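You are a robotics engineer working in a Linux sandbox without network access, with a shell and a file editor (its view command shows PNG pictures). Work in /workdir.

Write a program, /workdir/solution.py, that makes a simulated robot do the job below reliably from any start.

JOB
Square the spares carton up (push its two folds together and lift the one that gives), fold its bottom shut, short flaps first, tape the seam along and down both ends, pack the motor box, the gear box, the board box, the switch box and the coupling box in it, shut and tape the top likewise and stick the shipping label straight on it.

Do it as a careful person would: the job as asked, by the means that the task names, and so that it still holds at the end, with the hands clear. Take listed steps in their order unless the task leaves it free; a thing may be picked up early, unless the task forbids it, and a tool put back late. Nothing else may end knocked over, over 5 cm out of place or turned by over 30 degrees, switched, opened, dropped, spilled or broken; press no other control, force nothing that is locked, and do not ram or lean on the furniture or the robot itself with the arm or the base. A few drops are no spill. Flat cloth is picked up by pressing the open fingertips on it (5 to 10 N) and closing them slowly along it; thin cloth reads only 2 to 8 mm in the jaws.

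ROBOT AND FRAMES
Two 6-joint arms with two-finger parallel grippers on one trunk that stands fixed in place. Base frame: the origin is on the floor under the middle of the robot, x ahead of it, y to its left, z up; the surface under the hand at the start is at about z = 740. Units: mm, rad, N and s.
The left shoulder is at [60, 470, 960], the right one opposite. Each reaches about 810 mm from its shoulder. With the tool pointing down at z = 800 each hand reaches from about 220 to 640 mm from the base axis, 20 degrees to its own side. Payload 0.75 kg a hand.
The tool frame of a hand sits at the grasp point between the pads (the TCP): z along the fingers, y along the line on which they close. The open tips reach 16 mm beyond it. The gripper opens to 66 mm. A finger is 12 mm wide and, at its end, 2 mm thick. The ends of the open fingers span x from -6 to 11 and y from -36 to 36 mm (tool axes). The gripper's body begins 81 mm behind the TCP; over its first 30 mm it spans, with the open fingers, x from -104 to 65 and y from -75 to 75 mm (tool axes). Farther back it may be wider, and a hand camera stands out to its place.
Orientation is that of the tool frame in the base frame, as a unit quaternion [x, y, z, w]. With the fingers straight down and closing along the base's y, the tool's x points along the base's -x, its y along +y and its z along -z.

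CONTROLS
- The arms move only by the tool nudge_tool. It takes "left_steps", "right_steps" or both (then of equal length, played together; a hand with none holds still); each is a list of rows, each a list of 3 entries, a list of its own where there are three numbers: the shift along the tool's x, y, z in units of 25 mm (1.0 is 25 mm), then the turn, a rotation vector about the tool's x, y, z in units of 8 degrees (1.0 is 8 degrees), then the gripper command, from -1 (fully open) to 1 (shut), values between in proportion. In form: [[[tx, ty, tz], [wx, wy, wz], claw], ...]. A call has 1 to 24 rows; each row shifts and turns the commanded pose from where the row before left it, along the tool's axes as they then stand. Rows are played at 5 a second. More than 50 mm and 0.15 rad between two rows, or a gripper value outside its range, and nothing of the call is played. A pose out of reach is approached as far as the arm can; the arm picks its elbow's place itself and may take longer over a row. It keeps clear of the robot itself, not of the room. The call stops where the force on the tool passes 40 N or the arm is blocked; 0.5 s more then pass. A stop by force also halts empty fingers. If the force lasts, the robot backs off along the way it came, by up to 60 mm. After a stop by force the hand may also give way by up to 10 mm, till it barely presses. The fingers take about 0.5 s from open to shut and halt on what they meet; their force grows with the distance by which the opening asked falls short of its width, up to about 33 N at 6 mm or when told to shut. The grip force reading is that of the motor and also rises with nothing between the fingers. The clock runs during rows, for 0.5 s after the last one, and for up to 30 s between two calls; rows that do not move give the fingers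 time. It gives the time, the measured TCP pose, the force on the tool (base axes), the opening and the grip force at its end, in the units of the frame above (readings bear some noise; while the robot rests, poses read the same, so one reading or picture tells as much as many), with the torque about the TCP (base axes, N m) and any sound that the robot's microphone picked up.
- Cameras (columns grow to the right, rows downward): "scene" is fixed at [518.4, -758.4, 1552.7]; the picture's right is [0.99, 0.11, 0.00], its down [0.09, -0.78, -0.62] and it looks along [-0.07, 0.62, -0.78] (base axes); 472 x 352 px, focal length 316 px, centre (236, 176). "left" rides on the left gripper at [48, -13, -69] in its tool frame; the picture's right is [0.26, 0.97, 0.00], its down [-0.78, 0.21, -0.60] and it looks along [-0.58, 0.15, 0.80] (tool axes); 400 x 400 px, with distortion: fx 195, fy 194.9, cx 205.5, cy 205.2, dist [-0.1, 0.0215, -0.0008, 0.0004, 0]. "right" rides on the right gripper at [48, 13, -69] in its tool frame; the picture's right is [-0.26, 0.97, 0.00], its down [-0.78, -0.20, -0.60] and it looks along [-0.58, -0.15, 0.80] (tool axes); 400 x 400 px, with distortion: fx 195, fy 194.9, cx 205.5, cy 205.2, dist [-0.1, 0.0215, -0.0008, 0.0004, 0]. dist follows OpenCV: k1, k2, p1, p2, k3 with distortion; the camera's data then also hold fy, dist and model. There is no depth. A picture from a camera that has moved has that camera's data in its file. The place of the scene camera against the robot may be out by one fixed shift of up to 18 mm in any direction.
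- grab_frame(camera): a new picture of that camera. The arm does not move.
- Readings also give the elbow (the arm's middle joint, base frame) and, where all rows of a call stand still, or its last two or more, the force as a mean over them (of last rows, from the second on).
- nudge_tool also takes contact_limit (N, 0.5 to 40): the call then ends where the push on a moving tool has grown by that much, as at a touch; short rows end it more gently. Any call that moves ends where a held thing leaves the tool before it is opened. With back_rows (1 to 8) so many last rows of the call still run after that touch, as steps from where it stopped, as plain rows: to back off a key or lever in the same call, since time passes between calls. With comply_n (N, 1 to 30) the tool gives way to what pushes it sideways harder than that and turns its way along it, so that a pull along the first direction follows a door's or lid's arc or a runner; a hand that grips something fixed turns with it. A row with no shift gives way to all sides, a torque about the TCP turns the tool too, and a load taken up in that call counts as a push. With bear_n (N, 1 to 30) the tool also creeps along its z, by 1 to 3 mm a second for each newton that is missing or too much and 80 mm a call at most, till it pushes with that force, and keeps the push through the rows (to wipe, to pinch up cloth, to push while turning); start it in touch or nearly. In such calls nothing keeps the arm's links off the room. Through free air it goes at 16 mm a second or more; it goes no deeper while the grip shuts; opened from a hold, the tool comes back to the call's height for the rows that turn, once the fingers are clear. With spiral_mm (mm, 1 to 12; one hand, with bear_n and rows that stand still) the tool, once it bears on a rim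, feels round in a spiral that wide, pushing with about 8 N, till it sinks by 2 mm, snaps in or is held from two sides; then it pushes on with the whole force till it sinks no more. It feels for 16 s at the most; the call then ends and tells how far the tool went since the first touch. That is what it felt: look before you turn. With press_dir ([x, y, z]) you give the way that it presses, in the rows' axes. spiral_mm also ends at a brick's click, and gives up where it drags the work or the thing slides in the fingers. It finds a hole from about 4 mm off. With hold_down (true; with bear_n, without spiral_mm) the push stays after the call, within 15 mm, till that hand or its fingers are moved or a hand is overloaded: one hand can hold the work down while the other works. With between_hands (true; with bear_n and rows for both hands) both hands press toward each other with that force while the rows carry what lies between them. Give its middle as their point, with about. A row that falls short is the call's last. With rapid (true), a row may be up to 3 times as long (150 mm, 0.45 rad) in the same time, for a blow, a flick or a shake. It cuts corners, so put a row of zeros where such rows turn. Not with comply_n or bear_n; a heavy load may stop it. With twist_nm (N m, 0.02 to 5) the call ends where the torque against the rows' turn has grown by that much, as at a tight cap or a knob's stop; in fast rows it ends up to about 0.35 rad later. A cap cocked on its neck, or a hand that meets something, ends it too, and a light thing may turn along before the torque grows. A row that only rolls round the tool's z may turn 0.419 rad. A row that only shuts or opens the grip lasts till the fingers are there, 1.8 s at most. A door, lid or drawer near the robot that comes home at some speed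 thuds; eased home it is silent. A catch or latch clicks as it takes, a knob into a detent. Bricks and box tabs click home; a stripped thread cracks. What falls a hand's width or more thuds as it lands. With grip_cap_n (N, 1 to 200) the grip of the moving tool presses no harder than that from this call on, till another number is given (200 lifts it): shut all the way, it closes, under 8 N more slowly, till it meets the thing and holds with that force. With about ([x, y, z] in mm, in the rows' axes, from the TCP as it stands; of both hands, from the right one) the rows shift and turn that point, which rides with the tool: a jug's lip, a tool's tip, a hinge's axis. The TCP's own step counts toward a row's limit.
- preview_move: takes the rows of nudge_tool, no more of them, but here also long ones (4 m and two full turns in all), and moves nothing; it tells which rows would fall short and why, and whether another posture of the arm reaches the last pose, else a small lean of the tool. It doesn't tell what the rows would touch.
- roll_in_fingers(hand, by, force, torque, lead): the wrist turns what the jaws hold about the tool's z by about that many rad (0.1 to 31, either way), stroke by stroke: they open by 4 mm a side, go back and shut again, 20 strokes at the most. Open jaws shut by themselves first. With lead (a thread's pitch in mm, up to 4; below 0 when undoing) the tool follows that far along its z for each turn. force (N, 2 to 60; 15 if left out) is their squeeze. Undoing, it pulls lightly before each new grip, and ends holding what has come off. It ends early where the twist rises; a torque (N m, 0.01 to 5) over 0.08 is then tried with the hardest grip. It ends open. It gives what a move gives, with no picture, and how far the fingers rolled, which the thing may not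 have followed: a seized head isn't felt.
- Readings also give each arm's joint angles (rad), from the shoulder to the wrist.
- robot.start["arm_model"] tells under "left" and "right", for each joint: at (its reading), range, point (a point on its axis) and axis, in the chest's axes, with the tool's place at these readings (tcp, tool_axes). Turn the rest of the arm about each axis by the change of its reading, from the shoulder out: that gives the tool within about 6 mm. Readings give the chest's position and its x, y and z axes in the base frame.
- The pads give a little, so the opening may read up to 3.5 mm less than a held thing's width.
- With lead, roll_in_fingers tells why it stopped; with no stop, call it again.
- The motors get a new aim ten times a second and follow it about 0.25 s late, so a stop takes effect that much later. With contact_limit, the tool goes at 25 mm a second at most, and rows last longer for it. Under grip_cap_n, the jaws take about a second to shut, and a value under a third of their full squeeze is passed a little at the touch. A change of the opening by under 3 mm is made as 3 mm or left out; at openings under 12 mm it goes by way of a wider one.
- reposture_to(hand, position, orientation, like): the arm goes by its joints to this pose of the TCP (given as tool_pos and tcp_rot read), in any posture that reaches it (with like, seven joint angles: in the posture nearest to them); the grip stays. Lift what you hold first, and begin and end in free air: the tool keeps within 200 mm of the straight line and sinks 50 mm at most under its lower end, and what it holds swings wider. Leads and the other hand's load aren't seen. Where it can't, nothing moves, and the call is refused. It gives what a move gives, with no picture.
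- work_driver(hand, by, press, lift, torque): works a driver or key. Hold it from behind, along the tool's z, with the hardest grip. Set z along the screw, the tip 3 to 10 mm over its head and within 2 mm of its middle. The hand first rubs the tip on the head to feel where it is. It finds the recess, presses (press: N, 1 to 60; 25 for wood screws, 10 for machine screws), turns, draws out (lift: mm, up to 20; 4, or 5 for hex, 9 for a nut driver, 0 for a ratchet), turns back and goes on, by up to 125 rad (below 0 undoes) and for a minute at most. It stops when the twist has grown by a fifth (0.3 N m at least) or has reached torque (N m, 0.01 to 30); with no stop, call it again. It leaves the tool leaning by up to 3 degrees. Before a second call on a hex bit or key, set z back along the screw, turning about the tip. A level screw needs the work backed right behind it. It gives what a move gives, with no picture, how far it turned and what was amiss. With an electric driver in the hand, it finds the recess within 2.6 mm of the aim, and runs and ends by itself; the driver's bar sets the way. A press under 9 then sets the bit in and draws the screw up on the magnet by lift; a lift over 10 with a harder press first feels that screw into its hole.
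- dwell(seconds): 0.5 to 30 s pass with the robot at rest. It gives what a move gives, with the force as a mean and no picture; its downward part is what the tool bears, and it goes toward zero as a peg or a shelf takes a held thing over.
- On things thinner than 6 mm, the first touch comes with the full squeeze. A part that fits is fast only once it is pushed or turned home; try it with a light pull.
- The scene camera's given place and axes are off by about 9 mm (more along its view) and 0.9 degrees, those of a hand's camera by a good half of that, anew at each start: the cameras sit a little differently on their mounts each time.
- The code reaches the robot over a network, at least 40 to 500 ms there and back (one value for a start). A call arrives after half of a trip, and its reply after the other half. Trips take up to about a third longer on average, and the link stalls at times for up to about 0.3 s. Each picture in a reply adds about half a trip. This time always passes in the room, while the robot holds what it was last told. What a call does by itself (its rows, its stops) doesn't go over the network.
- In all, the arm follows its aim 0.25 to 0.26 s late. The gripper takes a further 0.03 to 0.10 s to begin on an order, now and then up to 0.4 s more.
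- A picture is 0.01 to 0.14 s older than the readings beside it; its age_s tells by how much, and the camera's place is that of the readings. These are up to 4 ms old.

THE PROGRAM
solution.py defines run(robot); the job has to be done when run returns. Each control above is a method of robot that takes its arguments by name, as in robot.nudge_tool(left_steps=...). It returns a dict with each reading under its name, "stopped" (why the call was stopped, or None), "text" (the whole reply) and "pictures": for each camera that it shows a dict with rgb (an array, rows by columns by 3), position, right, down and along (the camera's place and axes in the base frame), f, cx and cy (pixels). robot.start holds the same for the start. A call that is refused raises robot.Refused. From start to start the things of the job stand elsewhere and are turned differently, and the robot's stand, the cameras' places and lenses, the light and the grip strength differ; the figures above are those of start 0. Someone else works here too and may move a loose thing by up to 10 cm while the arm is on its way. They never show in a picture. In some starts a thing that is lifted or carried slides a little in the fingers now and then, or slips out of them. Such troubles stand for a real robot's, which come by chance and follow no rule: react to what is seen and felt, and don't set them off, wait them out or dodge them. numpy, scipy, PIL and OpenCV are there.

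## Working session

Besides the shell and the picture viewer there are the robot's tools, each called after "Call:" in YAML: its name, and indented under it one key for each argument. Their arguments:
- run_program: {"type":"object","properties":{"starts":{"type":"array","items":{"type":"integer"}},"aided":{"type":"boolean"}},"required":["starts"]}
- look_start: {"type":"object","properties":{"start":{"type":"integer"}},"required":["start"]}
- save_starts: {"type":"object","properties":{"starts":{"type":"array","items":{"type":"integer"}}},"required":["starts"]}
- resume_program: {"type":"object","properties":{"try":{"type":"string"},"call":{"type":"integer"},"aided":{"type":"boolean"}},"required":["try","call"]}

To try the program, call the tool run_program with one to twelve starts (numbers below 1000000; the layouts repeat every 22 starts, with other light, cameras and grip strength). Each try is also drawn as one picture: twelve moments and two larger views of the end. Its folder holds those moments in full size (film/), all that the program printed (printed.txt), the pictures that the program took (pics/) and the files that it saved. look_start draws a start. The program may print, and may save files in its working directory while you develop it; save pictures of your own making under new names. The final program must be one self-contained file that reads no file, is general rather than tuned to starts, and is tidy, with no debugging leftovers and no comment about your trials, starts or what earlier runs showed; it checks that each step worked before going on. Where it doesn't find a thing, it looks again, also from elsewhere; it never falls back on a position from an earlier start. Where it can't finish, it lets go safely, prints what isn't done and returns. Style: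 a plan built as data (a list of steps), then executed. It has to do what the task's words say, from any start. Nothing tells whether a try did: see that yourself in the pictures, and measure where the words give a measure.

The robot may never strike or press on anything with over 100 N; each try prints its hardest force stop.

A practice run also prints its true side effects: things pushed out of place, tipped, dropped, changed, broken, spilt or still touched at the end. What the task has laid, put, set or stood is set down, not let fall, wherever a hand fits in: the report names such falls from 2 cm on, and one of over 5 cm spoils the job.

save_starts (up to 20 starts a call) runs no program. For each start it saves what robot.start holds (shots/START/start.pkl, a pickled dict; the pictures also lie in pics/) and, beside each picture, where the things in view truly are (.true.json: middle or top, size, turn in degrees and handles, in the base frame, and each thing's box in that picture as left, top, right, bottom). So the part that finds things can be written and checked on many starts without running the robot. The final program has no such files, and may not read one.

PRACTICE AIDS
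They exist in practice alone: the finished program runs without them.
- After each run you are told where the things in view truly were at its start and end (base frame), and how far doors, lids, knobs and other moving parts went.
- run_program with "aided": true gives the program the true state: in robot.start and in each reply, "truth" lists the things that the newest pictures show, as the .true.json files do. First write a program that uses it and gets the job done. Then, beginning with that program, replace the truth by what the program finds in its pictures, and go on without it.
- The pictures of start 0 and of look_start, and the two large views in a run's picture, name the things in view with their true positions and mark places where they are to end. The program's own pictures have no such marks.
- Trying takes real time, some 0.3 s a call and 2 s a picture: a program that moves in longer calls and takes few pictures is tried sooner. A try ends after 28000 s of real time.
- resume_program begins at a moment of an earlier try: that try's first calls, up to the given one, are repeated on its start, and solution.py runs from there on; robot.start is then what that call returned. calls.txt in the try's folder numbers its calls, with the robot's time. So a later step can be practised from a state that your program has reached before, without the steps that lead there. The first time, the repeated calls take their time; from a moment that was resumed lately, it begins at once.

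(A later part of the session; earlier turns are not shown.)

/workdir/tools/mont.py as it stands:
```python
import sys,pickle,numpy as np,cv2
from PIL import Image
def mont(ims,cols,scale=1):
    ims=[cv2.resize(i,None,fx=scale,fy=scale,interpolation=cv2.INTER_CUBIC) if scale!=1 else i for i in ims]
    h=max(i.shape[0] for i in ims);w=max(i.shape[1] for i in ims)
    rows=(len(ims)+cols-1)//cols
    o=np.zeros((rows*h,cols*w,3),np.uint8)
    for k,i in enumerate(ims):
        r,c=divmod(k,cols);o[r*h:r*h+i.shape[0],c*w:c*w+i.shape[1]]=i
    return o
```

```bash
cd /workdir && cat src/j_erect.py src/k_closing.py src/l_taping.py src/m_flip.py src/y_site.py src/z_plan.py
```

```text
# ------------------------------------------------ steps: squaring the carton

def lying_place(carton):
    return vec(*carton.wall('front')[0][:2], carton.yaw)


def see_lying(bench, free_hands=HANDS, doubt=(8, 8, 3, 8)):
    """Find the lying carton anew; gives by how much it is off where it was thought to be."""
    before = lying_place(bench.carton)
    bench.see_carton(lambda v: Carton.lying(*v[:3], max(v[3], FLAT_OPENING)),
                     (*before, bench.carton.opening), doubt, free_hands)
    return norm((lying_place(bench.carton) - before) * (1, 1, 4))


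def squaring_ways(carton):
    """Each hand's waypoints to close in on the two folds, squeeze them and raise the right one."""
    left, yaw = carton.axes[:, 0], carton.yaw
    origin = vec(*lying_place(carton)[:2], TABLE)

    def stop(clear, above, force, dip=50):
        axes = axes_zy(heading(yaw + 180, dip), left)
        point = origin + left * (LENGTH / 2 + BOARD + clear) + UP * above
        return point - axes[:, 2] * TIP, axes, SHUT, -left * force - UP * min(force, 3)

    def lift(opening, clear, above, force):
        axes = axes_zy(heading(yaw + 180, 86), left)
        fold = LENGTH / 2 + 3 + WIDTH * cos(opening)
        point = origin - left * (fold + clear) + UP * (max(WIDTH * sin(opening) - 4, 3) + above)
        return point - axes[:, 2] * TIP, axes, SHUT, left * force

    first = carton.opening
    openings = [first] + [a for a in (14, 25, 35, 50, 60, 70, 80, 91) if a > first + 4]
    forces = np.interp(openings, (14, 25, 35, 50, 70), (16, 11, 6, 3.5, 1.3))
    return {'left': [stop(14, 70, 0), stop(14, 12, 0), stop(11, -1, 0), stop(2, -1, 0.5)]
            + [stop(0, -1, force / 2, 50 - a / 20) for a, force in zip(openings, forces)],
            'right': [lift(first, 14, 70, 0), lift(first, 14, 12, 0), lift(first, 12, 0, 0),
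                      lift(first, 2, 0, 0)]
            + [lift(a, 0, 0, force) for a, force in zip(openings, forces)]}


def tipping(lying, standing, clearance):
    """The tube on its way from lying to standing."""
    stages = []
    for centre, axes in [(lying.centre, lying.axes)] + blend((lying.centre, lying.axes),
                                                             (standing.centre, standing.axes), 6):
        tube = Carton(centre, axes)
        tube.centre = centre + UP * (TABLE + clearance - corners(tube.blocks())[..., 2].min())
        stages.append(tube)
    return stages[:-1] + [replace(standing, centre=standing.centre + UP * 12), standing]


def back_flap_grip(carton, gap=SHUT):
    return carton.pinch('back', 0, 78, 52, gap, 73)


def standing_way(bench, lying):
    """The left hand's waypoints to pinch the squared tube's top flap and stand it on the site."""
    obstacles = bench.loose(['carton']) + [PLATFORM]
    standing = Carton.standing(*bench.site)
    for clearance in (25, 55, 90):
        stages = tipping(lying, standing, clearance)
        room = min(room_between(tube.opened(opening).blocks(), obstacles)
                   for tube in stages[1:-1] for opening in (90, 60))
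        if room > 15:
            break
    grip = back_flap_grip(lying, OPEN)
    return [drawn_back(grip, 70, OPEN), grip] + [back_flap_grip(tube) for tube in stages], room


def erecting_ease(bench, carton, floor):
    """The margin by which the lying carton can be squared and stood up; floor cuts it short."""
    blocks = carton.blocks()
    on_table = cell_value(bench.depth, corners(blocks[:4]).reshape(-1, 3)).min() + 10
    ease = min(on_table, room_between(blocks, bench.loose(['carton']) + [PLATFORM]))
    for hand, way in squaring_ways(carton).items():
        if ease > floor:
            ease = min(ease, bench.ease(hand, way, (), ('arm', 'carton', 'table')))
    if ease > floor:
        way, room = standing_way(bench, Carton.lying(*lying_place(carton), 90))
        ease = min(ease, room, bench.ease('left', way, (), ('arm', 'carton')))
    return ease


def push_track(start, side, offset, slant, length):
    """The flat carton's places, and the fingertip's points, in a push on one of its four edges."""
    half = vec(LENGTH / 2 + WIDTH / 2 + BOARD, LONG_CREASE + FLAP, 0)
    contact = yawed(90 * side) @ vec(1, offset, 0) * half
    force = heading(90 * side + 180 + slant)
    rate = np.degrees(cross(contact, force)[2] / 150 ** 2)
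    yaw = start[2]
    middle, track = vec(*start[:2], TABLE + 3) - heading(yaw) * WIDTH / 2, []
    for _ in range(length // 10 + 1):
        place = vec(*(middle + heading(yaw) * WIDTH / 2)[:2], yaw)
        track.append((place, middle + yawed(yaw) @ contact, heading(yaw + 90 * side)))
        middle, yaw = middle + yawed(yaw + rate * 5) @ force * 10, yaw + rate * 10
    return track


def pushing_way(track, roll):
    way = [(point + outward * 5 + UP * TIP, axes_zy(-UP, outward * roll), SHUT, -outward)
           for _, point, outward in track]
    before, after = shifted(way[0][:3], track[0][2] * 12), shifted(way[-1][:3], track[-1][2] * 10)
    return [shifted(before, UP * 70), before] + way + [after, shifted(after, UP * 70)]


def squaring_place(bench):
    """The nearest place where both hands can work on the flat carton."""
    places = np.array(list(itertools.product(range(340, 521, 20), range(-300, -99, 20),
                                             range(80, 126, 9))), float)
    distances = np.linalg.norm((places - lying_place(bench.carton)) * (1, 1, 3), axis=1)
    for margin, place in itertools.product((12, 6, 3), places[np.argsort(distances)]):
        if erecting_ease(bench, Carton.lying(*place, FLAT_OPENING), margin) > margin:
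            return place
    raise Failed('no place to square the carton')


def plan_push(bench, goal):
    """The hand, its waypoints and the carton's new place for the push that ends nearest to goal."""
    start, obstacles = lying_place(bench.carton), bench.loose(['carton'])
    least = min(room_between(bench.carton.blocks(), obstacles), 12) - 4
    tracks = [push_track(start, *push, 180) for push in itertools.product(
        range(4), np.linspace(-0.8, 0.8, 9), (0, -14, 14, -28, 28))]
    tracks = [track[:end] for track in tracks for end in range(2, len(track) + 1)]
    for track in sorted(tracks, key=lambda track: norm((track[-1][0] - goal) * (1, 1, 3)))[:400]:
        for hand, roll in itertools.product(HANDS[::-1], (1, -1)):
            way = pushing_way(track, roll)
            if (bench.ease(hand, way, ['table'], ('arm', 'carton'), UPRIGHT) > 4
                    and all(room_between(Carton.lying(*place, FLAT_OPENING).blocks(), obstacles)
                            > least for place, _, _ in track[::-3])):
                return hand, way, track[-1][0]
    raise Failed('no way to push the flat carton')


def slide_carton(bench):
    """Push the flat carton to where both hands can work on it."""
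    see_lying(bench)
    for _ in range(7):
        if erecting_ease(bench, bench.carton, 2) > 2:
            return
        hand, way, place = plan_push(bench, squaring_place(bench))
        bench.make_way(hand, way)
        bench.enter(hand, way, UPRIGHT)
        if see_lying(bench, ()) < 8:
            bench.move(hand, way[1:], 16)
            bench.put_carton(Carton.lying(*place, FLAT_OPENING))
            see_lying(bench, doubt=(14, 14, 6, 2))
    raise Failed('the flat carton does not slide to where it can be squared')


def square_carton(bench):
    """Push the two folds together and lift the right one till the walls stand square."""
    slide_carton(bench)
    for hand, way in squaring_ways(bench.carton).items():
        bench.make_way(hand, way)
        bench.enter(hand, way)
    if see_lying(bench, ()) > 25:
        raise Failed('the carton has been moved')
    ways = squaring_ways(bench.carton)
    bench.together({hand: way[1:2] for hand, way in ways.items()}, 15)
    bench.together({hand: way[2:5] for hand, way in ways.items()}, 4)
    bench.together({hand: way[5:6] for hand, way in ways.items()}, 4)
    if bench.lag('right') @ bench.carton.axes[:, 0] > 22:
        raise Failed('the fold did not rise')
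    bench.together({hand: way[6:] for hand, way in ways.items()}, 8)
    left = bench.carton.axes[:, 0]
    bench.put_carton(Carton.lying(*lying_place(bench.carton), 90))
    bench.shift('left', left * 30 + UP * 30, 12)
    bench.shift('left', left * 30 + UP * 70)
    see_lying(bench, ())
    if abs(bench.carton.opening - 90) > 12:
        raise Failed('the carton is not square')


def pinch_flap(bench, hand, grip):
    bench.move(hand, [grip], 15)
    bench.grip(hand, SHUT)
    if not 1 < bench.gap(hand) < 6.5:
        raise Failed('the fingers did not get the flap')


def stand_carton(bench):
    """Take the squared tube by a flap and stand it on the site, its bottom flaps up."""
    way, left = standing_way(bench, bench.carton)[0], bench.carton.axes[:, 0]
    bench.enter('left', way)
    pinch_flap(bench, 'left', way[1])
    bench.shift('right', UP * 20 - left * 35)
    bench.shift('right', UP * 40 - left * 50)
    bench.rest('right')
    bench.move('left', way[2:-1], 20, 0.08)
    bench.move('left', [pushing(way[-1], -UP * 2)], 6)
    bench.put_carton(Carton.standing(*bench.site).opened(58))
    if bench.gap('left') < 1:
        raise Slipped('the carton is gone from the fingers')
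    bench.move('left', [drawn_back(way[-1], 0, OPEN)] * 2 + [drawn_back(way[-1], 90, OPEN)], 15)
    see_standing(bench)


def erect_carton(bench):
    square_carton(bench)
    stand_carton(bench)


# -------------------------------------------------- steps: folding the flaps

INSET, STRADDLE_LEAN, HOLD_TILT, HOLD = 36.0, 47.0, -62.0, 11.0


def see_standing(bench, free_hands=HANDS, doubt=(8, 8, 4)):
    """Find the standing carton anew; gives by how much it is off where it was thought to be."""
    before = bench.carton
    skews = not any(before.upper + before.lower)
    bench.see_carton(lambda v: replace(before, centre=vec(*v[:2], before.centre[2]),
                                       axes=yawed(v[2]), opening=v[3] if skews else 90.0),
                     (*before.centre[:2], before.yaw, before.opening), (*doubt, 12), free_hands)
    return np.abs(corners(bench.carton.blocks()) - corners(before.blocks())).max()


def right_flap_way(carton):
    """The right hand pinches its short flap, squares the tube by it, folds it and holds it down."""
    square = carton.opened(90)
    grip = carton.pinch('right', 0, -20, 17, OPEN)
    way = [drawn_back(grip, 60, OPEN), grip]
    way += [carton.opened(opening).pinch('right', 0, -20, 17)
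            for opening in np.linspace(carton.opening, 90, 4)[1:]]
    way += [pushing(square.pinch('right', angle, -20, 17), -UP * force)
            for angle, force in ((0, 7), (10, 9), (22, 9), (35, 9), (50, 8))]
    way += [square.stroke('right', angle, along, lean, tilt, gap)
            for angle, along, lean, tilt, gap in (
                (55, -20, 17, 50, 14), (62, -12, 15, 35, 30), (72, 0, 10, 15, 44),
                (86, 10, 5, 0, 44), (90, 15, 0, -20, 24), (90, 15, 0, -40, SHUT))]
    return way + [pushing(square.stroke('right', 90, 15, 0, HOLD_TILT, SHUT), -UP * HOLD)]


def left_flaps_way(carton):
    """The left hand's inner fingertip folds its short flap; its outer one then folds the back flap.

    The inner tip keeps the short flap down till the long flap has come over it.
    """
    def straddle(short, roll, share=1.0):
        axes = carton.pinch('back', roll, 0, STRADDLE_LEAN)[1]
        gap = INSET * cos(roll) + 8
        inner = np.sign(axes[:, 1] @ carton.axes[:, 1])
        point = carton.press('left', short, INSET - WIDTH / 2 - 2, 46, axes, gap, inner * gap / 2)
        return pushing(point, point[3] * share)

    start = straddle(-25, 0)
    way = [shifted(start, carton.axes @ vec(15, 0, 70)), start]
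    way += [straddle(short, 0) for short in (0, 15, 30, 45, 60, 75, 92)]
    way += [straddle(92, roll, share) for roll, share in ((15, 1), (30, 1), (43, 0.8), (55, 0.5))]
    return way + [carton.stroke('back', angle, 70, 45, tilt, gap, radius)
                  for angle, tilt, gap, radius in (
                      (50, 48, 26, 54), (58, 35, 36, 56), (68, 15, 42, 58), (80, 0, 42, 60),
                      (90, -8, 30, 62), (90, -12, SHUT, 62))]


def front_flap_way(carton):
    """The right hand's fingertip folds the front flap."""
    axes = carton.pinch('front', -30, 0, -25)[1]
    way = [carton.press('front', angle, -50, 70, axes) for angle in (-20, 0, 15, 30, 45, 60, 75, 90)]
    return [shifted(way[0], UP * 70)] + way


def seam_hold(carton):
    """The left hand's waypoints from holding the back flap to holding both across the seam."""
    def astride(tilt, force):
        return pushing(carton.stroke('back', 90, 70, 50, tilt, 46, 64), -UP * force)
    return [astride(-12, 10), astride(0, 15)]


def shut_flaps(bench):
    """Fold the upper flaps, the short ones first; the left hand is left holding them shut."""
    see_standing(bench)
    hold = back_flap_grip(bench.carton, OPEN)
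    way = [drawn_back(hold, 70, OPEN), hold] + left_flaps_way(bench.carton.opened(90))
    bench.make_way('left', way)
    bench.enter('left', way)
    bench.enter('right', right_flap_way(bench.carton))
    if see_standing(bench, ()) > 20:
        raise Failed('the carton has been moved')
    hold, way = back_flap_grip(bench.carton, OPEN), right_flap_way(bench.carton)
    pinch_flap(bench, 'left', hold)
    bench.move('left', [pushing(back_flap_grip(bench.carton), -UP * 6)], 8)
    pinch_flap(bench, 'right', way[1])
    bench.move('right', way[2:5], 10, 0.06)
    bench.move('right', way[5:], 7, 0.07)
    bench.put_carton(bench.carton.opened(90).folded(right=90))
    bench.move('left', [drawn_back(hold, 0, 44)] * 2 + [drawn_back(hold, 85, 44)], 20)
    see_standing(bench, ())

    way = left_flaps_way(bench.carton)
    bench.move('left', way[:2], 25)
    bench.move('left', way[2:9], 7)
    bench.move('left', way[9:13], 7, 0.06)
    bench.move('left', way[13:], 7, 0.07)
    bench.put_carton(bench.carton.folded(left=90, back=90))
    bench.shift('right', bench.carton.axes @ vec(0, 8, 60), 15)
    see_standing(bench, ())

    way = front_flap_way(bench.carton)
    bench.enter('right', way)
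    bench.move('right', way[1:2], 20)
    bench.move('right', way[2:], 8)
    bench.put_carton(bench.carton.folded(front=90))
    bench.move('left', seam_hold(bench.carton), 7, 0.06)
    bench.shift('right', UP * 20, 8)
    bench.shift('right', UP * 70)
    see_standing(bench, ())


# ------------------------------------------------------------ steps: taping

GUN_MASS = 0.5
GUN_GRIP = vec(-48, -17, -3), axes_zy(vec(sin(36), 0, -cos(36)), vec(0, 1, 0))
GUN_CARRIED = vec(-48, -17, -3), axes_zy(vec(sin(40), 0, -cos(40)), vec(0, 1, 0))

# The roller's middle along the seam and above it, the gun's slope, the push along and down.
FAR_END = [(-165, 62, 60, 0, 0), (-160, -43, 66, 0, 0), (-144, -53, 70, 0, 0),
           (-136, -53, 70, 6.5, 0), (-136, -8, 68, 6.5, 0), (-133, 3, 66, 6, 3.5),
           (-126, 10, 63, 4, 6), (-115, 12, 61, 1.5, 7.5), (-50, 12, 58, 1, 7.5)]
SEAM = [(30, 12, 50, 1, 7.5), (100, 12, 42, 1, 7.5), (117, 12, 34, 0, 7.5)]
NEAR_END = [(126, 10, 29, -3, 6), (133, 3, 25, -5.5, 3.5), (136, -8, 24, -6.5, 0),
            (136, -60, 24, -6.5, 0)]
CUT = [(143, -60, 26, 0, 0), (143, 0, 36, 0, 0), (120, 50, 50, 0, 0), (70, 75, 55, 0, 0)]


def gun_way(carton, grip, stations):
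    """Waypoints that lead the gun's roller through the stations; grip is the tool on the gun."""
    left, front, _ = carton.axes.T
    way = []
    for along, above, slope, push, down in stations:
        axes = np.column_stack([-left * cos(slope) - UP * sin(slope),
                                UP * cos(slope) - left * sin(slope), front])
        pose = carton.at(along, 0, above) - axes @ ROLLER, axes
        way.append(compose(pose, grip) + (SHUT, left * push - UP * down))
    return way


def hold_gun(arm, grip):
    origin, axes = invert(grip)
    balls = np.column_stack([origin + GUN_BALLS[:, :3] @ axes.T, GUN_BALLS[:, 3]])
    arm.hold(balls, GUN_MASS, origin + axes @ ROLL, origin + axes @ ROLLER)


def edge_hold(carton):
    """The left hand's waypoints to hold the carton down beside the gun's way."""
    toward = heading(carton.yaw + 150, 32)
    axes = axes_zx(toward, cross(toward, UP))
    point = touching(carton.at(84, -68, 0), UP, axes, SHUT)
    return [shifted(point, UP * 35), pushing(point, -UP * 12)]


# -------------------------------------------- steps: turning the carton over

TURNING_AXIS, TURNING_HEIGHT, SQUEEZE = -78.0, 165.0, 11.0


def turning_ways(carton, site, sense, camera):
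    """Each hand's waypoints to squeeze the carton by its short walls and roll it onto the site."""
    start = carton.at(0, 0, TURNING_AXIS)
    end = vec(*site[:2], TABLE - TURNING_AXIS)

    def grips(share, height, clear, force):
        middle = start + (end - start) * share
        middle[2] = middle[2] if height is None else TABLE + height
        left, front, _ = yawed(carton.yaw + (site[2] - carton.yaw) * share).T
        jaws = spin(left * sense * np.radians(12 + 180 * share)) @ front
        dip = 22 * cos(180 * share)
        axes = axes_zy(-left * cos(dip) - cross(left, jaws) * sin(dip), jaws * camera)
        reach = left * (LENGTH / 2 + BOARD + clear)
        pivot = axes_zy(left * cos(40) - UP * sin(40), front * -1)
        return (pushing(touching(middle + reach, left, axes, 60), -left * force),
                pushing(touching(middle - reach, -left, pivot, SHUT), left * force))

    stages = [grips(0, None, 45, 0), grips(0, None, 4, 0), grips(0, None, 0, SQUEEZE)]
    stages += [grips(share, TURNING_HEIGHT, 0, SQUEEZE) for share in np.linspace(0, 1, 13)]
    stages += [grips(1, None, 0, SQUEEZE), grips(1, None, 4, 0), grips(1, None, 45, 0)]
    return dict(zip(HANDS, map(list, zip(*stages))))


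# ------------------------------------------------ steps: choosing the site

def site_jobs(site):
    """The work at a site, the likeliest to fail first: hand, waypoints, whether with the gun."""
    tube, box = Carton.standing(*site), Carton.standing(*site, shut_below=True)
    for carton in (box, tube):
        yield 'right', gun_way(carton, GUN_CARRIED, FAR_END + SEAM + NEAR_END + CUT), True
        yield 'left', seam_hold(carton) + edge_hold(carton), False
        yield 'left', [back_flap_grip(carton)] + left_flaps_way(carton), False
        yield 'right', right_flap_way(carton.opened(58 if carton is tube else 90)), False
        yield 'right', front_flap_way(carton), False


def site_ease(bench, site, floor):
    """The margin by which the carton can be worked on at a site; floor cuts it short."""
    tube, obstacles = Carton.standing(*site), bench.loose(['carton']) + [PLATFORM]
    ease = min(cell_value(bench.depth, corners(tube.blocks()[:4]).reshape(-1, 3)).min() + 10,
               room_between(tube.blocks(), obstacles) - 15,
               room_between(tube.opened(52).blocks(), obstacles))
    for hand, way, with_gun in site_jobs(site):
        if ease <= floor:
            break
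        if with_gun:
            hold_gun(bench.arms[hand], GUN_CARRIED)
        ease = min(ease, bench.ease(hand, way, (), ('arm', 'carton', 'table') + ('gun',) * with_gun))
        bench.arms[hand].hold(NOTHING)
    return ease


def choose_site(bench):
    """Find the place for the standing carton with the most room and reach for all the work."""
    best, site = -150.0, vec(450, -180, 118)
    for scale in np.linspace(1, 0.1, 400):
        other = site + bench.random.normal(size=3) * scale * (40, 40, 10)
        ease = site_ease(bench, other, best)
        if ease > best:
            best, site = ease, other
    if best < -5:
        raise Failed('no room to stand the carton')
    bench.site = site


# ---------------------------------------------------------------- the plan

def back_off(bench):
    """Let go of everything and take both hands out of the way."""
    for hand, arm in bench.arms.items():
        try:
            if len(arm.held) and bench.gap(hand) > 5:
                continue
            arm.hold(NOTHING)
            if bench.room(hand, arm.aim, OPEN) < 25:
                here = bench.pose(hand)
                bench.move(hand, [drawn_back(here, 0, max(arm.gap, 30))] * 2
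                           + [shifted(drawn_back(here, 70, max(arm.gap, 30)), UP * 30)], 15)
            bench.rest(hand)
        except Failed as trouble:
            print(f'the {hand} hand could not back off: {trouble}')


@dataclass
class Step:
    purpose: str
    action: callable
    arguments: tuple = ()
    tries: int = 3


PLAN = [
    Step('calibrate the arms and cameras', calibrate),
    Step('find the things on the table', survey),
    *[Step('clear the boxes off the work place', park_box)] * len(BOXES),
    Step('choose a site for the carton', choose_site, tries=1),
    Step('square the carton and stand it up', erect_carton),
    Step('fold the bottom shut', shut_flaps, tries=1),
]


def perform(bench, step):
    for _ in range(step.tries):
        try:
            step.action(bench, *step.arguments)
            return True
        except Failed as trouble:
            print(f'trouble in "{step.purpose}": {trouble}')
            back_off(bench)
    return False


def run(robot):
    bench = Bench(robot)
    for index, step in enumerate(PLAN):
        if not perform(bench, step):
            print('not done:', '; '.join(dict.fromkeys(left.purpose for left in PLAN[index:])))
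            return
    print('done')
```

```bash
cd /workdir && cat dev/hook.py dev/mk.py dev/x1.py dev/x2.py dev/lib.py dev/p
```

```text
# ---- development hook: logs to log.txt
import sys as _sys,pickle as _pickle,traceback as _tb,time as _time,json as _json,builtins as _bi
_LOG=[];_N=[0];_B=[None];SNAP=set();START=-1;_TRUTH={};_RD={};_CMD={'left':[],'right':[]};_MOVES=[]
np.set_printoptions(precision=1,suppress=True,linewidth=200)
def log(*a): _LOG.append(' '.join(str(x) for x in a))
def print(*a): log('PRINT',*a);_bi.print(*[str(x)[:150] for x in a])
def _where():
    f=_sys._getframe(2);out=[]
    while f:
        n=f.f_code.co_name
        if n in('perform','run'): break
        if n not in('call','play','together','move','shift','_call','_look','<listcomp>','_see','inner'): out.append(f'{n}:{f.f_lineno}')
        f=f.f_back
    return out
def _short(n): return n.replace('spares carton','').replace(' bottom flap','B').replace(' top flap','T').replace(' wall','W').strip()
def _truth(reply,what='spares'):
    T=reply.get('truth') or []
    _TRUTH.update({t['name']:t for t in T});out=[]
    for t in sorted(T,key=lambda t:t['name']):
        if what in t['name'] and 'inside' not in t['name']:
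            if 'now' in t:
                if abs(t['now'])>1.5: out.append(f"{_short(t['name'])} {t['now']:.0f}")
            else: out.append(f"{_short(t['name'])} {[round(c) for c in t.get('centre',t.get('top',[]))]} y{t.get('yaw')} t{t.get('tilt')}")
    return '; '.join(out)
class _Proxy:
    def __init__(s,r): s.r=r;s.start=r.start;s.Refused=r.Refused
    def __getattr__(s,n):
        def inner(**k):
            x=getattr(s.r,n)(**k);_N[0]+=1;s.last=x
            _RD[_N[0]]={**{a:b for a,b in x.items() if a not in('pictures','arm_model')},'pictures':{c:{**p,'rgb':cv2.imencode('.png',p['rgb'])[1]} for c,p in (x.get('pictures') or {}).items()}}
            for l in x['text'].split('\n'):
                if 'heard' in l: log('   >>',l[:150],'t',x['time'])
            return x
        return inner
def _i(v): return '('+','.join(f'{x:.0f}'.replace('-0','0') for x in v)+')'
def _est(s,h):
    a=s.arms[h];p,ax=a.pose;J=np.column_stack([joint_torques(h,a.aim,[(p+ax@a.contact,e,6)]) for e in np.eye(3)]);W=1/vec(.3,.8,1.5,.2,.2,.1)
    return a.force+np.linalg.lstsq(J*W[:,None],STIFFNESS*(a.aim-a.bias-s.posture(h))*W,rcond=None)[0]
_order0=Arm.order
def _order(s,q,o): c=_order0(s,q,o);_CMD[s.hand].append(c.copy());return c
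Arm.order=_order
_call0=Rig.call
def _call(s,control,hands,**k):
    w=_where();rec={h:dict(n=_N[0]+1,hand=h,control=control,where=w[:3],cmds=_CMD[h][:],before=joints(s.reading,h),offset=s.calibration.offset[h],**copy.deepcopy({a:b for a,b in s.arms[h].__dict__.items() if a not in('held','hand')})) for h in hands}
    for h in hands: _CMD[h].clear()
    try: _call0(s,control,hands,**k)
    except Failed as e:
        log(f'#{_N[0]} STOP {w[:3]} {str(e)[:80]}',*[vec(*s.reading[h+'_contact_force']) for h in hands]);raise
    for h in hands: _MOVES.append(dict(rec[h],after=joints(s.reading,h),felt=s.reading[h+'_contact_force']))
    if not w[0].startswith(('travel','reposture')):
        log(f"#{_N[0]} t{s.reading['time']:.0f} {' '.join(w[:2] if w[0][:4] in('grip','sett','pinc') else w[:1])}",*[f"| {h[0]} lag{_i(s.lag(h))} r{np.degrees(norm(spin_of(s.pose(h)[1].T@s.arms[h].pose[1]))):.0f} g{s.gap(h):.1f} F{_i(s.arms[h].force)} est{_i(_est(s,h))} rd{norm(s.reading[h+'_contact_force']):.0f}" for h in hands])
        if any(x.split(':')[0] in SNAP for x in w): snap(s)
Rig.call=_call
def snap(s,what='spares',camera='scene'):
    x=s.robot.grab_frame(camera=camera);log(f'    snap {_N[0]}:',_truth(x,what))
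_look0=Rig.look
def _look(s,camera):
    v=_look0(s,camera);_truth(s.robot.last);return v
Rig.look=_look
_see0=Bench.see_carton
def _see(s,make,guess,spread,*a,**k):
    try: v=_see0(s,make,guess,spread,*a,**k)
    except Failed: log(f'  #{_N[0]} see FAILED guess',vec(*guess),'| truth',_truth(s.robot.last));raise
    c=s.carton;m,o=c.wall('front')[:2];log(f'  #{_N[0]} see',vec(*guess),'->',v,'front',m+o*2,'| truth',_truth(s.robot.last));return v
Bench.see_carton=_see
_perform0=perform
def perform(bench,step):
    _B[0]=bench;t=_time.process_time();log(f"== {step.purpose} {step.arguments} call {_N[0]} t{bench.reading['time']:.0f}")
    ok=_perform0(bench,step);log(f'   cpu {_time.process_time()-t:.0f} site',bench.site)
    mark(bench);return ok
def mark(bench):
    log('MARK',_N[0]);state={k:v for k,v in bench.__dict__.items() if k not in('robot','reading','arms','calibration','carton')}
    state.update(arms={h:a.__dict__ for h,a in bench.arms.items()},calibration=bench.calibration.__dict__,carton=bench.carton and bench.carton.__dict__,truth=dict(_TRUTH))
    _pickle.dump(state,open(f'state{_N[0]:04d}.pkl','wb'))
_run0=run
def experiment(start): pass
def run(robot):
    global START
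    p=vec(*robot.start['pictures']['scene']['position']) if 'scene' in (robot.start.get('pictures') or {}) else vec(0,0,0)
    START=next((int(s) for s,q in STARTS.items() if norm(p-q)<.01),-1);log('START',START);experiment(START)
    try:
        if RESUME:
            import base64,zlib
            _N[0],state=RESUME[0],_pickle.loads(zlib.decompress(base64.b64decode(RESUME[1])));init0=Bench.__init__
            def init(b,r):
                Rig0=Calibration.__init__;Calibration.__init__=lambda *a:None;init0(b,r);Calibration.__init__=Rig0;state.pop('truth',None)
                b.calibration.__dict__.update(state.pop('calibration'))
                for h,a in state.pop('arms').items(): b.arms[h].__dict__.update(a)
                c=state.pop('carton');b.carton=c and Carton(**c);b.__dict__.update(state);log('resumed; lags',[b.lag(h) for h in HANDS])
            Bench.__init__=init
        _run0(_Proxy(robot))
    except Exception: log(_tb.format_exc());_bi.print(_tb.format_exc()[-600:])
    finally:
        open('log.txt','w').write('\n'.join(_LOG)+'\n');_pickle.dump(_RD,open('readings.pkl','wb'));_pickle.dump(_MOVES,open('moves.pkl','wb'))
"python dev/mk.py [experiment.py]: builds solution.py; with an argument, the logging hook and the experiment are appended"
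import glob,sys,pickle,os,json
src=''.join(open(f).read() for f in sorted(glob.glob('/workdir/src/*.py')))
if len(sys.argv)>1:
    if not os.path.exists('/workdir/dev/starts.json'):
        json.dump({s:pickle.load(open(f'/workdir/shots/{s}/start.pkl','rb'))['pictures']['scene']['position'] for s in range(80)},open('/workdir/dev/starts.json','w'),default=list)
    res=None
    if len(sys.argv)>2:
        import base64,zlib
        res=(int(sys.argv[3]),base64.b64encode(zlib.compress(open(sorted(glob.glob(f'/workdir/runs/{sys.argv[2]}*/state{int(sys.argv[3]):04d}.pkl'))[0],'rb').read())).decode())
    src+=f'\n\nRESUME={res!r}'
    src+='\n\nSTARTS='+open('/workdir/dev/starts.json').read()+'\n'+open('/workdir/dev/hook.py').read()+open(sys.argv[1]).read()
compile(src,'solution.py','exec');open('/workdir/solution.py','w').write(src);print(len(src.split('\n')),'lines')
SNAP|={'shut_flaps','square_carton','stand_carton','slide_carton'}
def probe(b):
    R=b.random
    b.things['unseen']=[block(vec(600,-200,TABLE+40),np.eye(3),(800,2200,80))]
    for h in HANDS:
        n=0
        while n<5:
            p=vec(R.uniform(300,560),R.uniform(-150,150) if h=='left' else R.uniform(-800,-100),R.uniform(890,960))
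            ax=axes_zy(heading(bearing(p-SHOULDER[h])+R.uniform(-50,50),R.uniform(35,90)),heading(R.uniform(0,360)))
            w=[(p,ax,OPEN)];st=[6,20,10,14]
            for k in range(4): w.append((w[-1][0]+unit(R.normal(size=3)*(1,1,1.5))*st[k]*3*.99,ax,OPEN))
            if b.ease(h,w,without=())<15: continue
            n+=1;b.enter(h,w)
            for k in range(4): b.move(h,[w[k+1]],st[k])
            b.grip(h,OPEN)
        b.rest(h)
def slide(b):
    del b.things['unseen']
    for N,d in((2,(0,-40,0)),(5,(0,35,0)),(3,(30,0,0)),(3,(0,0,10))):
        see_lying(b,());s=lying_place(b.carton);way=sliding_way(b.carton,s+d)
        way=[pushing(w,w[3]*(.3,.3,N/10)) for w in way]
        if N==2: b.enter('right',way)
        b.move('right',way[1:2],12);b.move('right',way[2:4],4)
        for t in(.5,1): b.move('right',[blend(way[3],way[4],2)[int(t)]+way[4][2:]],6,.03)
        b.move('right',way[5:],12);b.put_carton(Carton.lying(*(s+d),2));see_lying(b,(),(25,25,6,8))
PLAN[1:]=[Step('probe',probe,tries=1),Step('slide',slide,tries=1)]
"loads src/*.py into one namespace for offline tests"
import glob,sys,json,os,pickle,time
sys.path[:0]=['/workdir/tools']
for _f in sorted(glob.glob('/workdir/src/*.py')): exec(compile(open(_f).read(),_f,'exec'),globals())
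from PIL import Image
from mont import mont
np.set_printoptions(precision=1,suppress=True,linewidth=200)
def loadpic(path):
    path=path.replace('.png','').replace('.json','');d=json.load(open(path+'.json'));d['rgb']=np.array(Image.open(path+'.png').convert('RGB'));return d
def oldview(path,cam):
    p=loadpic(path);return View({**p['read'],'pictures':{cam:p}},cam)
def save(ims,cols,name='a'): Image.fromarray(mont([np.clip(i if i.ndim==3 else np.dstack([i]*3),0,255).astype(np.uint8) for i in ims],cols)).save(f'/workdir/v/{name}.png')
def show(view,pieces=(),s=1,col=(255,0,255),im=None):
    if im is None:
        im=view.rgb*(1-.35*(view.hidden>0))[...,None];im=cv2.resize(np.clip(im,0,255).astype(np.uint8),None,fx=s,fy=s,interpolation=cv2.INTER_CUBIC)
    for p in pieces: cv2.polylines(im,[cv2.convexHull(np.rint(((view.project(p)+.5)*s-.5)*16).astype(np.int32))],True,col,1,cv2.LINE_AA,4)
    return im
def chart(b,extra=(),s=2):
    "top view of a bench: robot at the bottom"
    im=np.dstack([b.clear*60,(b.depth>0)*70+b.clear*60,b.clear*90]).astype(np.uint8);im=cv2.resize(im,None,fx=s,fy=s,interpolation=cv2.INTER_NEAREST)
    px=lambda c:((c[:,:2]-GRID[0,0])/CELL*s)[:,::-1].astype(np.int32)
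    for B,col in((b.loose(),(255,255,0)),(list(extra),(255,0,255))):
        for c in (corners(B) if B else []): cv2.polylines(im,[cv2.convexHull(px(c))],True,col,1)
    for h in HANDS: cv2.circle(im,tuple(map(int,px(SHOULDER[h][None])[0])),int(585/CELL*s),(255,255,255),1)
    return im[::-1,::-1][:,40*s:]
def rundir(r): return sorted(glob.glob(f'/workdir/runs/{r}*'))[-1] if not os.path.isdir(f'/workdir/runs/{r}') else f'/workdir/runs/{r}'
def restore(b,state):
    st=dict(state);b.truth=st.pop('truth',None)
    b.calibration.__dict__.update(st.pop('calibration'))
    for h,a in st.pop('arms').items(): b.arms[h].__dict__.update(a)
    c=st.pop('carton');b.carton=c and Carton(**c);b.__dict__.update(st);return b
def loadstate(r,call=10**9):
    "bench as it was at the last step's end up to that call"
    d=rundir(r);f=[x for x in sorted(glob.glob(d+'/state*.pkl')) if int(x[-8:-4])<=call][-1]
    class R: start=pickle.load(open('/workdir/shots/0/start.pkl','rb'))
    return restore(Bench(R),pickle.load(open(f,'rb')))
def runviews(r,b,lo=0,hi=10**9):
    out=[]
    for n,rd in readings(r).items():
        for cam,p in rd['pictures'].items():
            if lo<=n<=hi:
                v=b.calibration.place(View({**rd,'pictures':{cam:{**p,'rgb':cv2.imdecode(p['rgb'],1)}}},cam));v.n=n;out.append(v)
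    return out
def readings(r):
    f=rundir(r)+'/readings.pkl';return pickle.load(open(f,'rb')) if os.path.exists(f) else {}
#!/bin/bash
d=$(ls -d /workdir/runs/${1}* | tail -1); echo $d; grep -v '^STATE' $d/log.txt | cut -c1-${2:-260}
```

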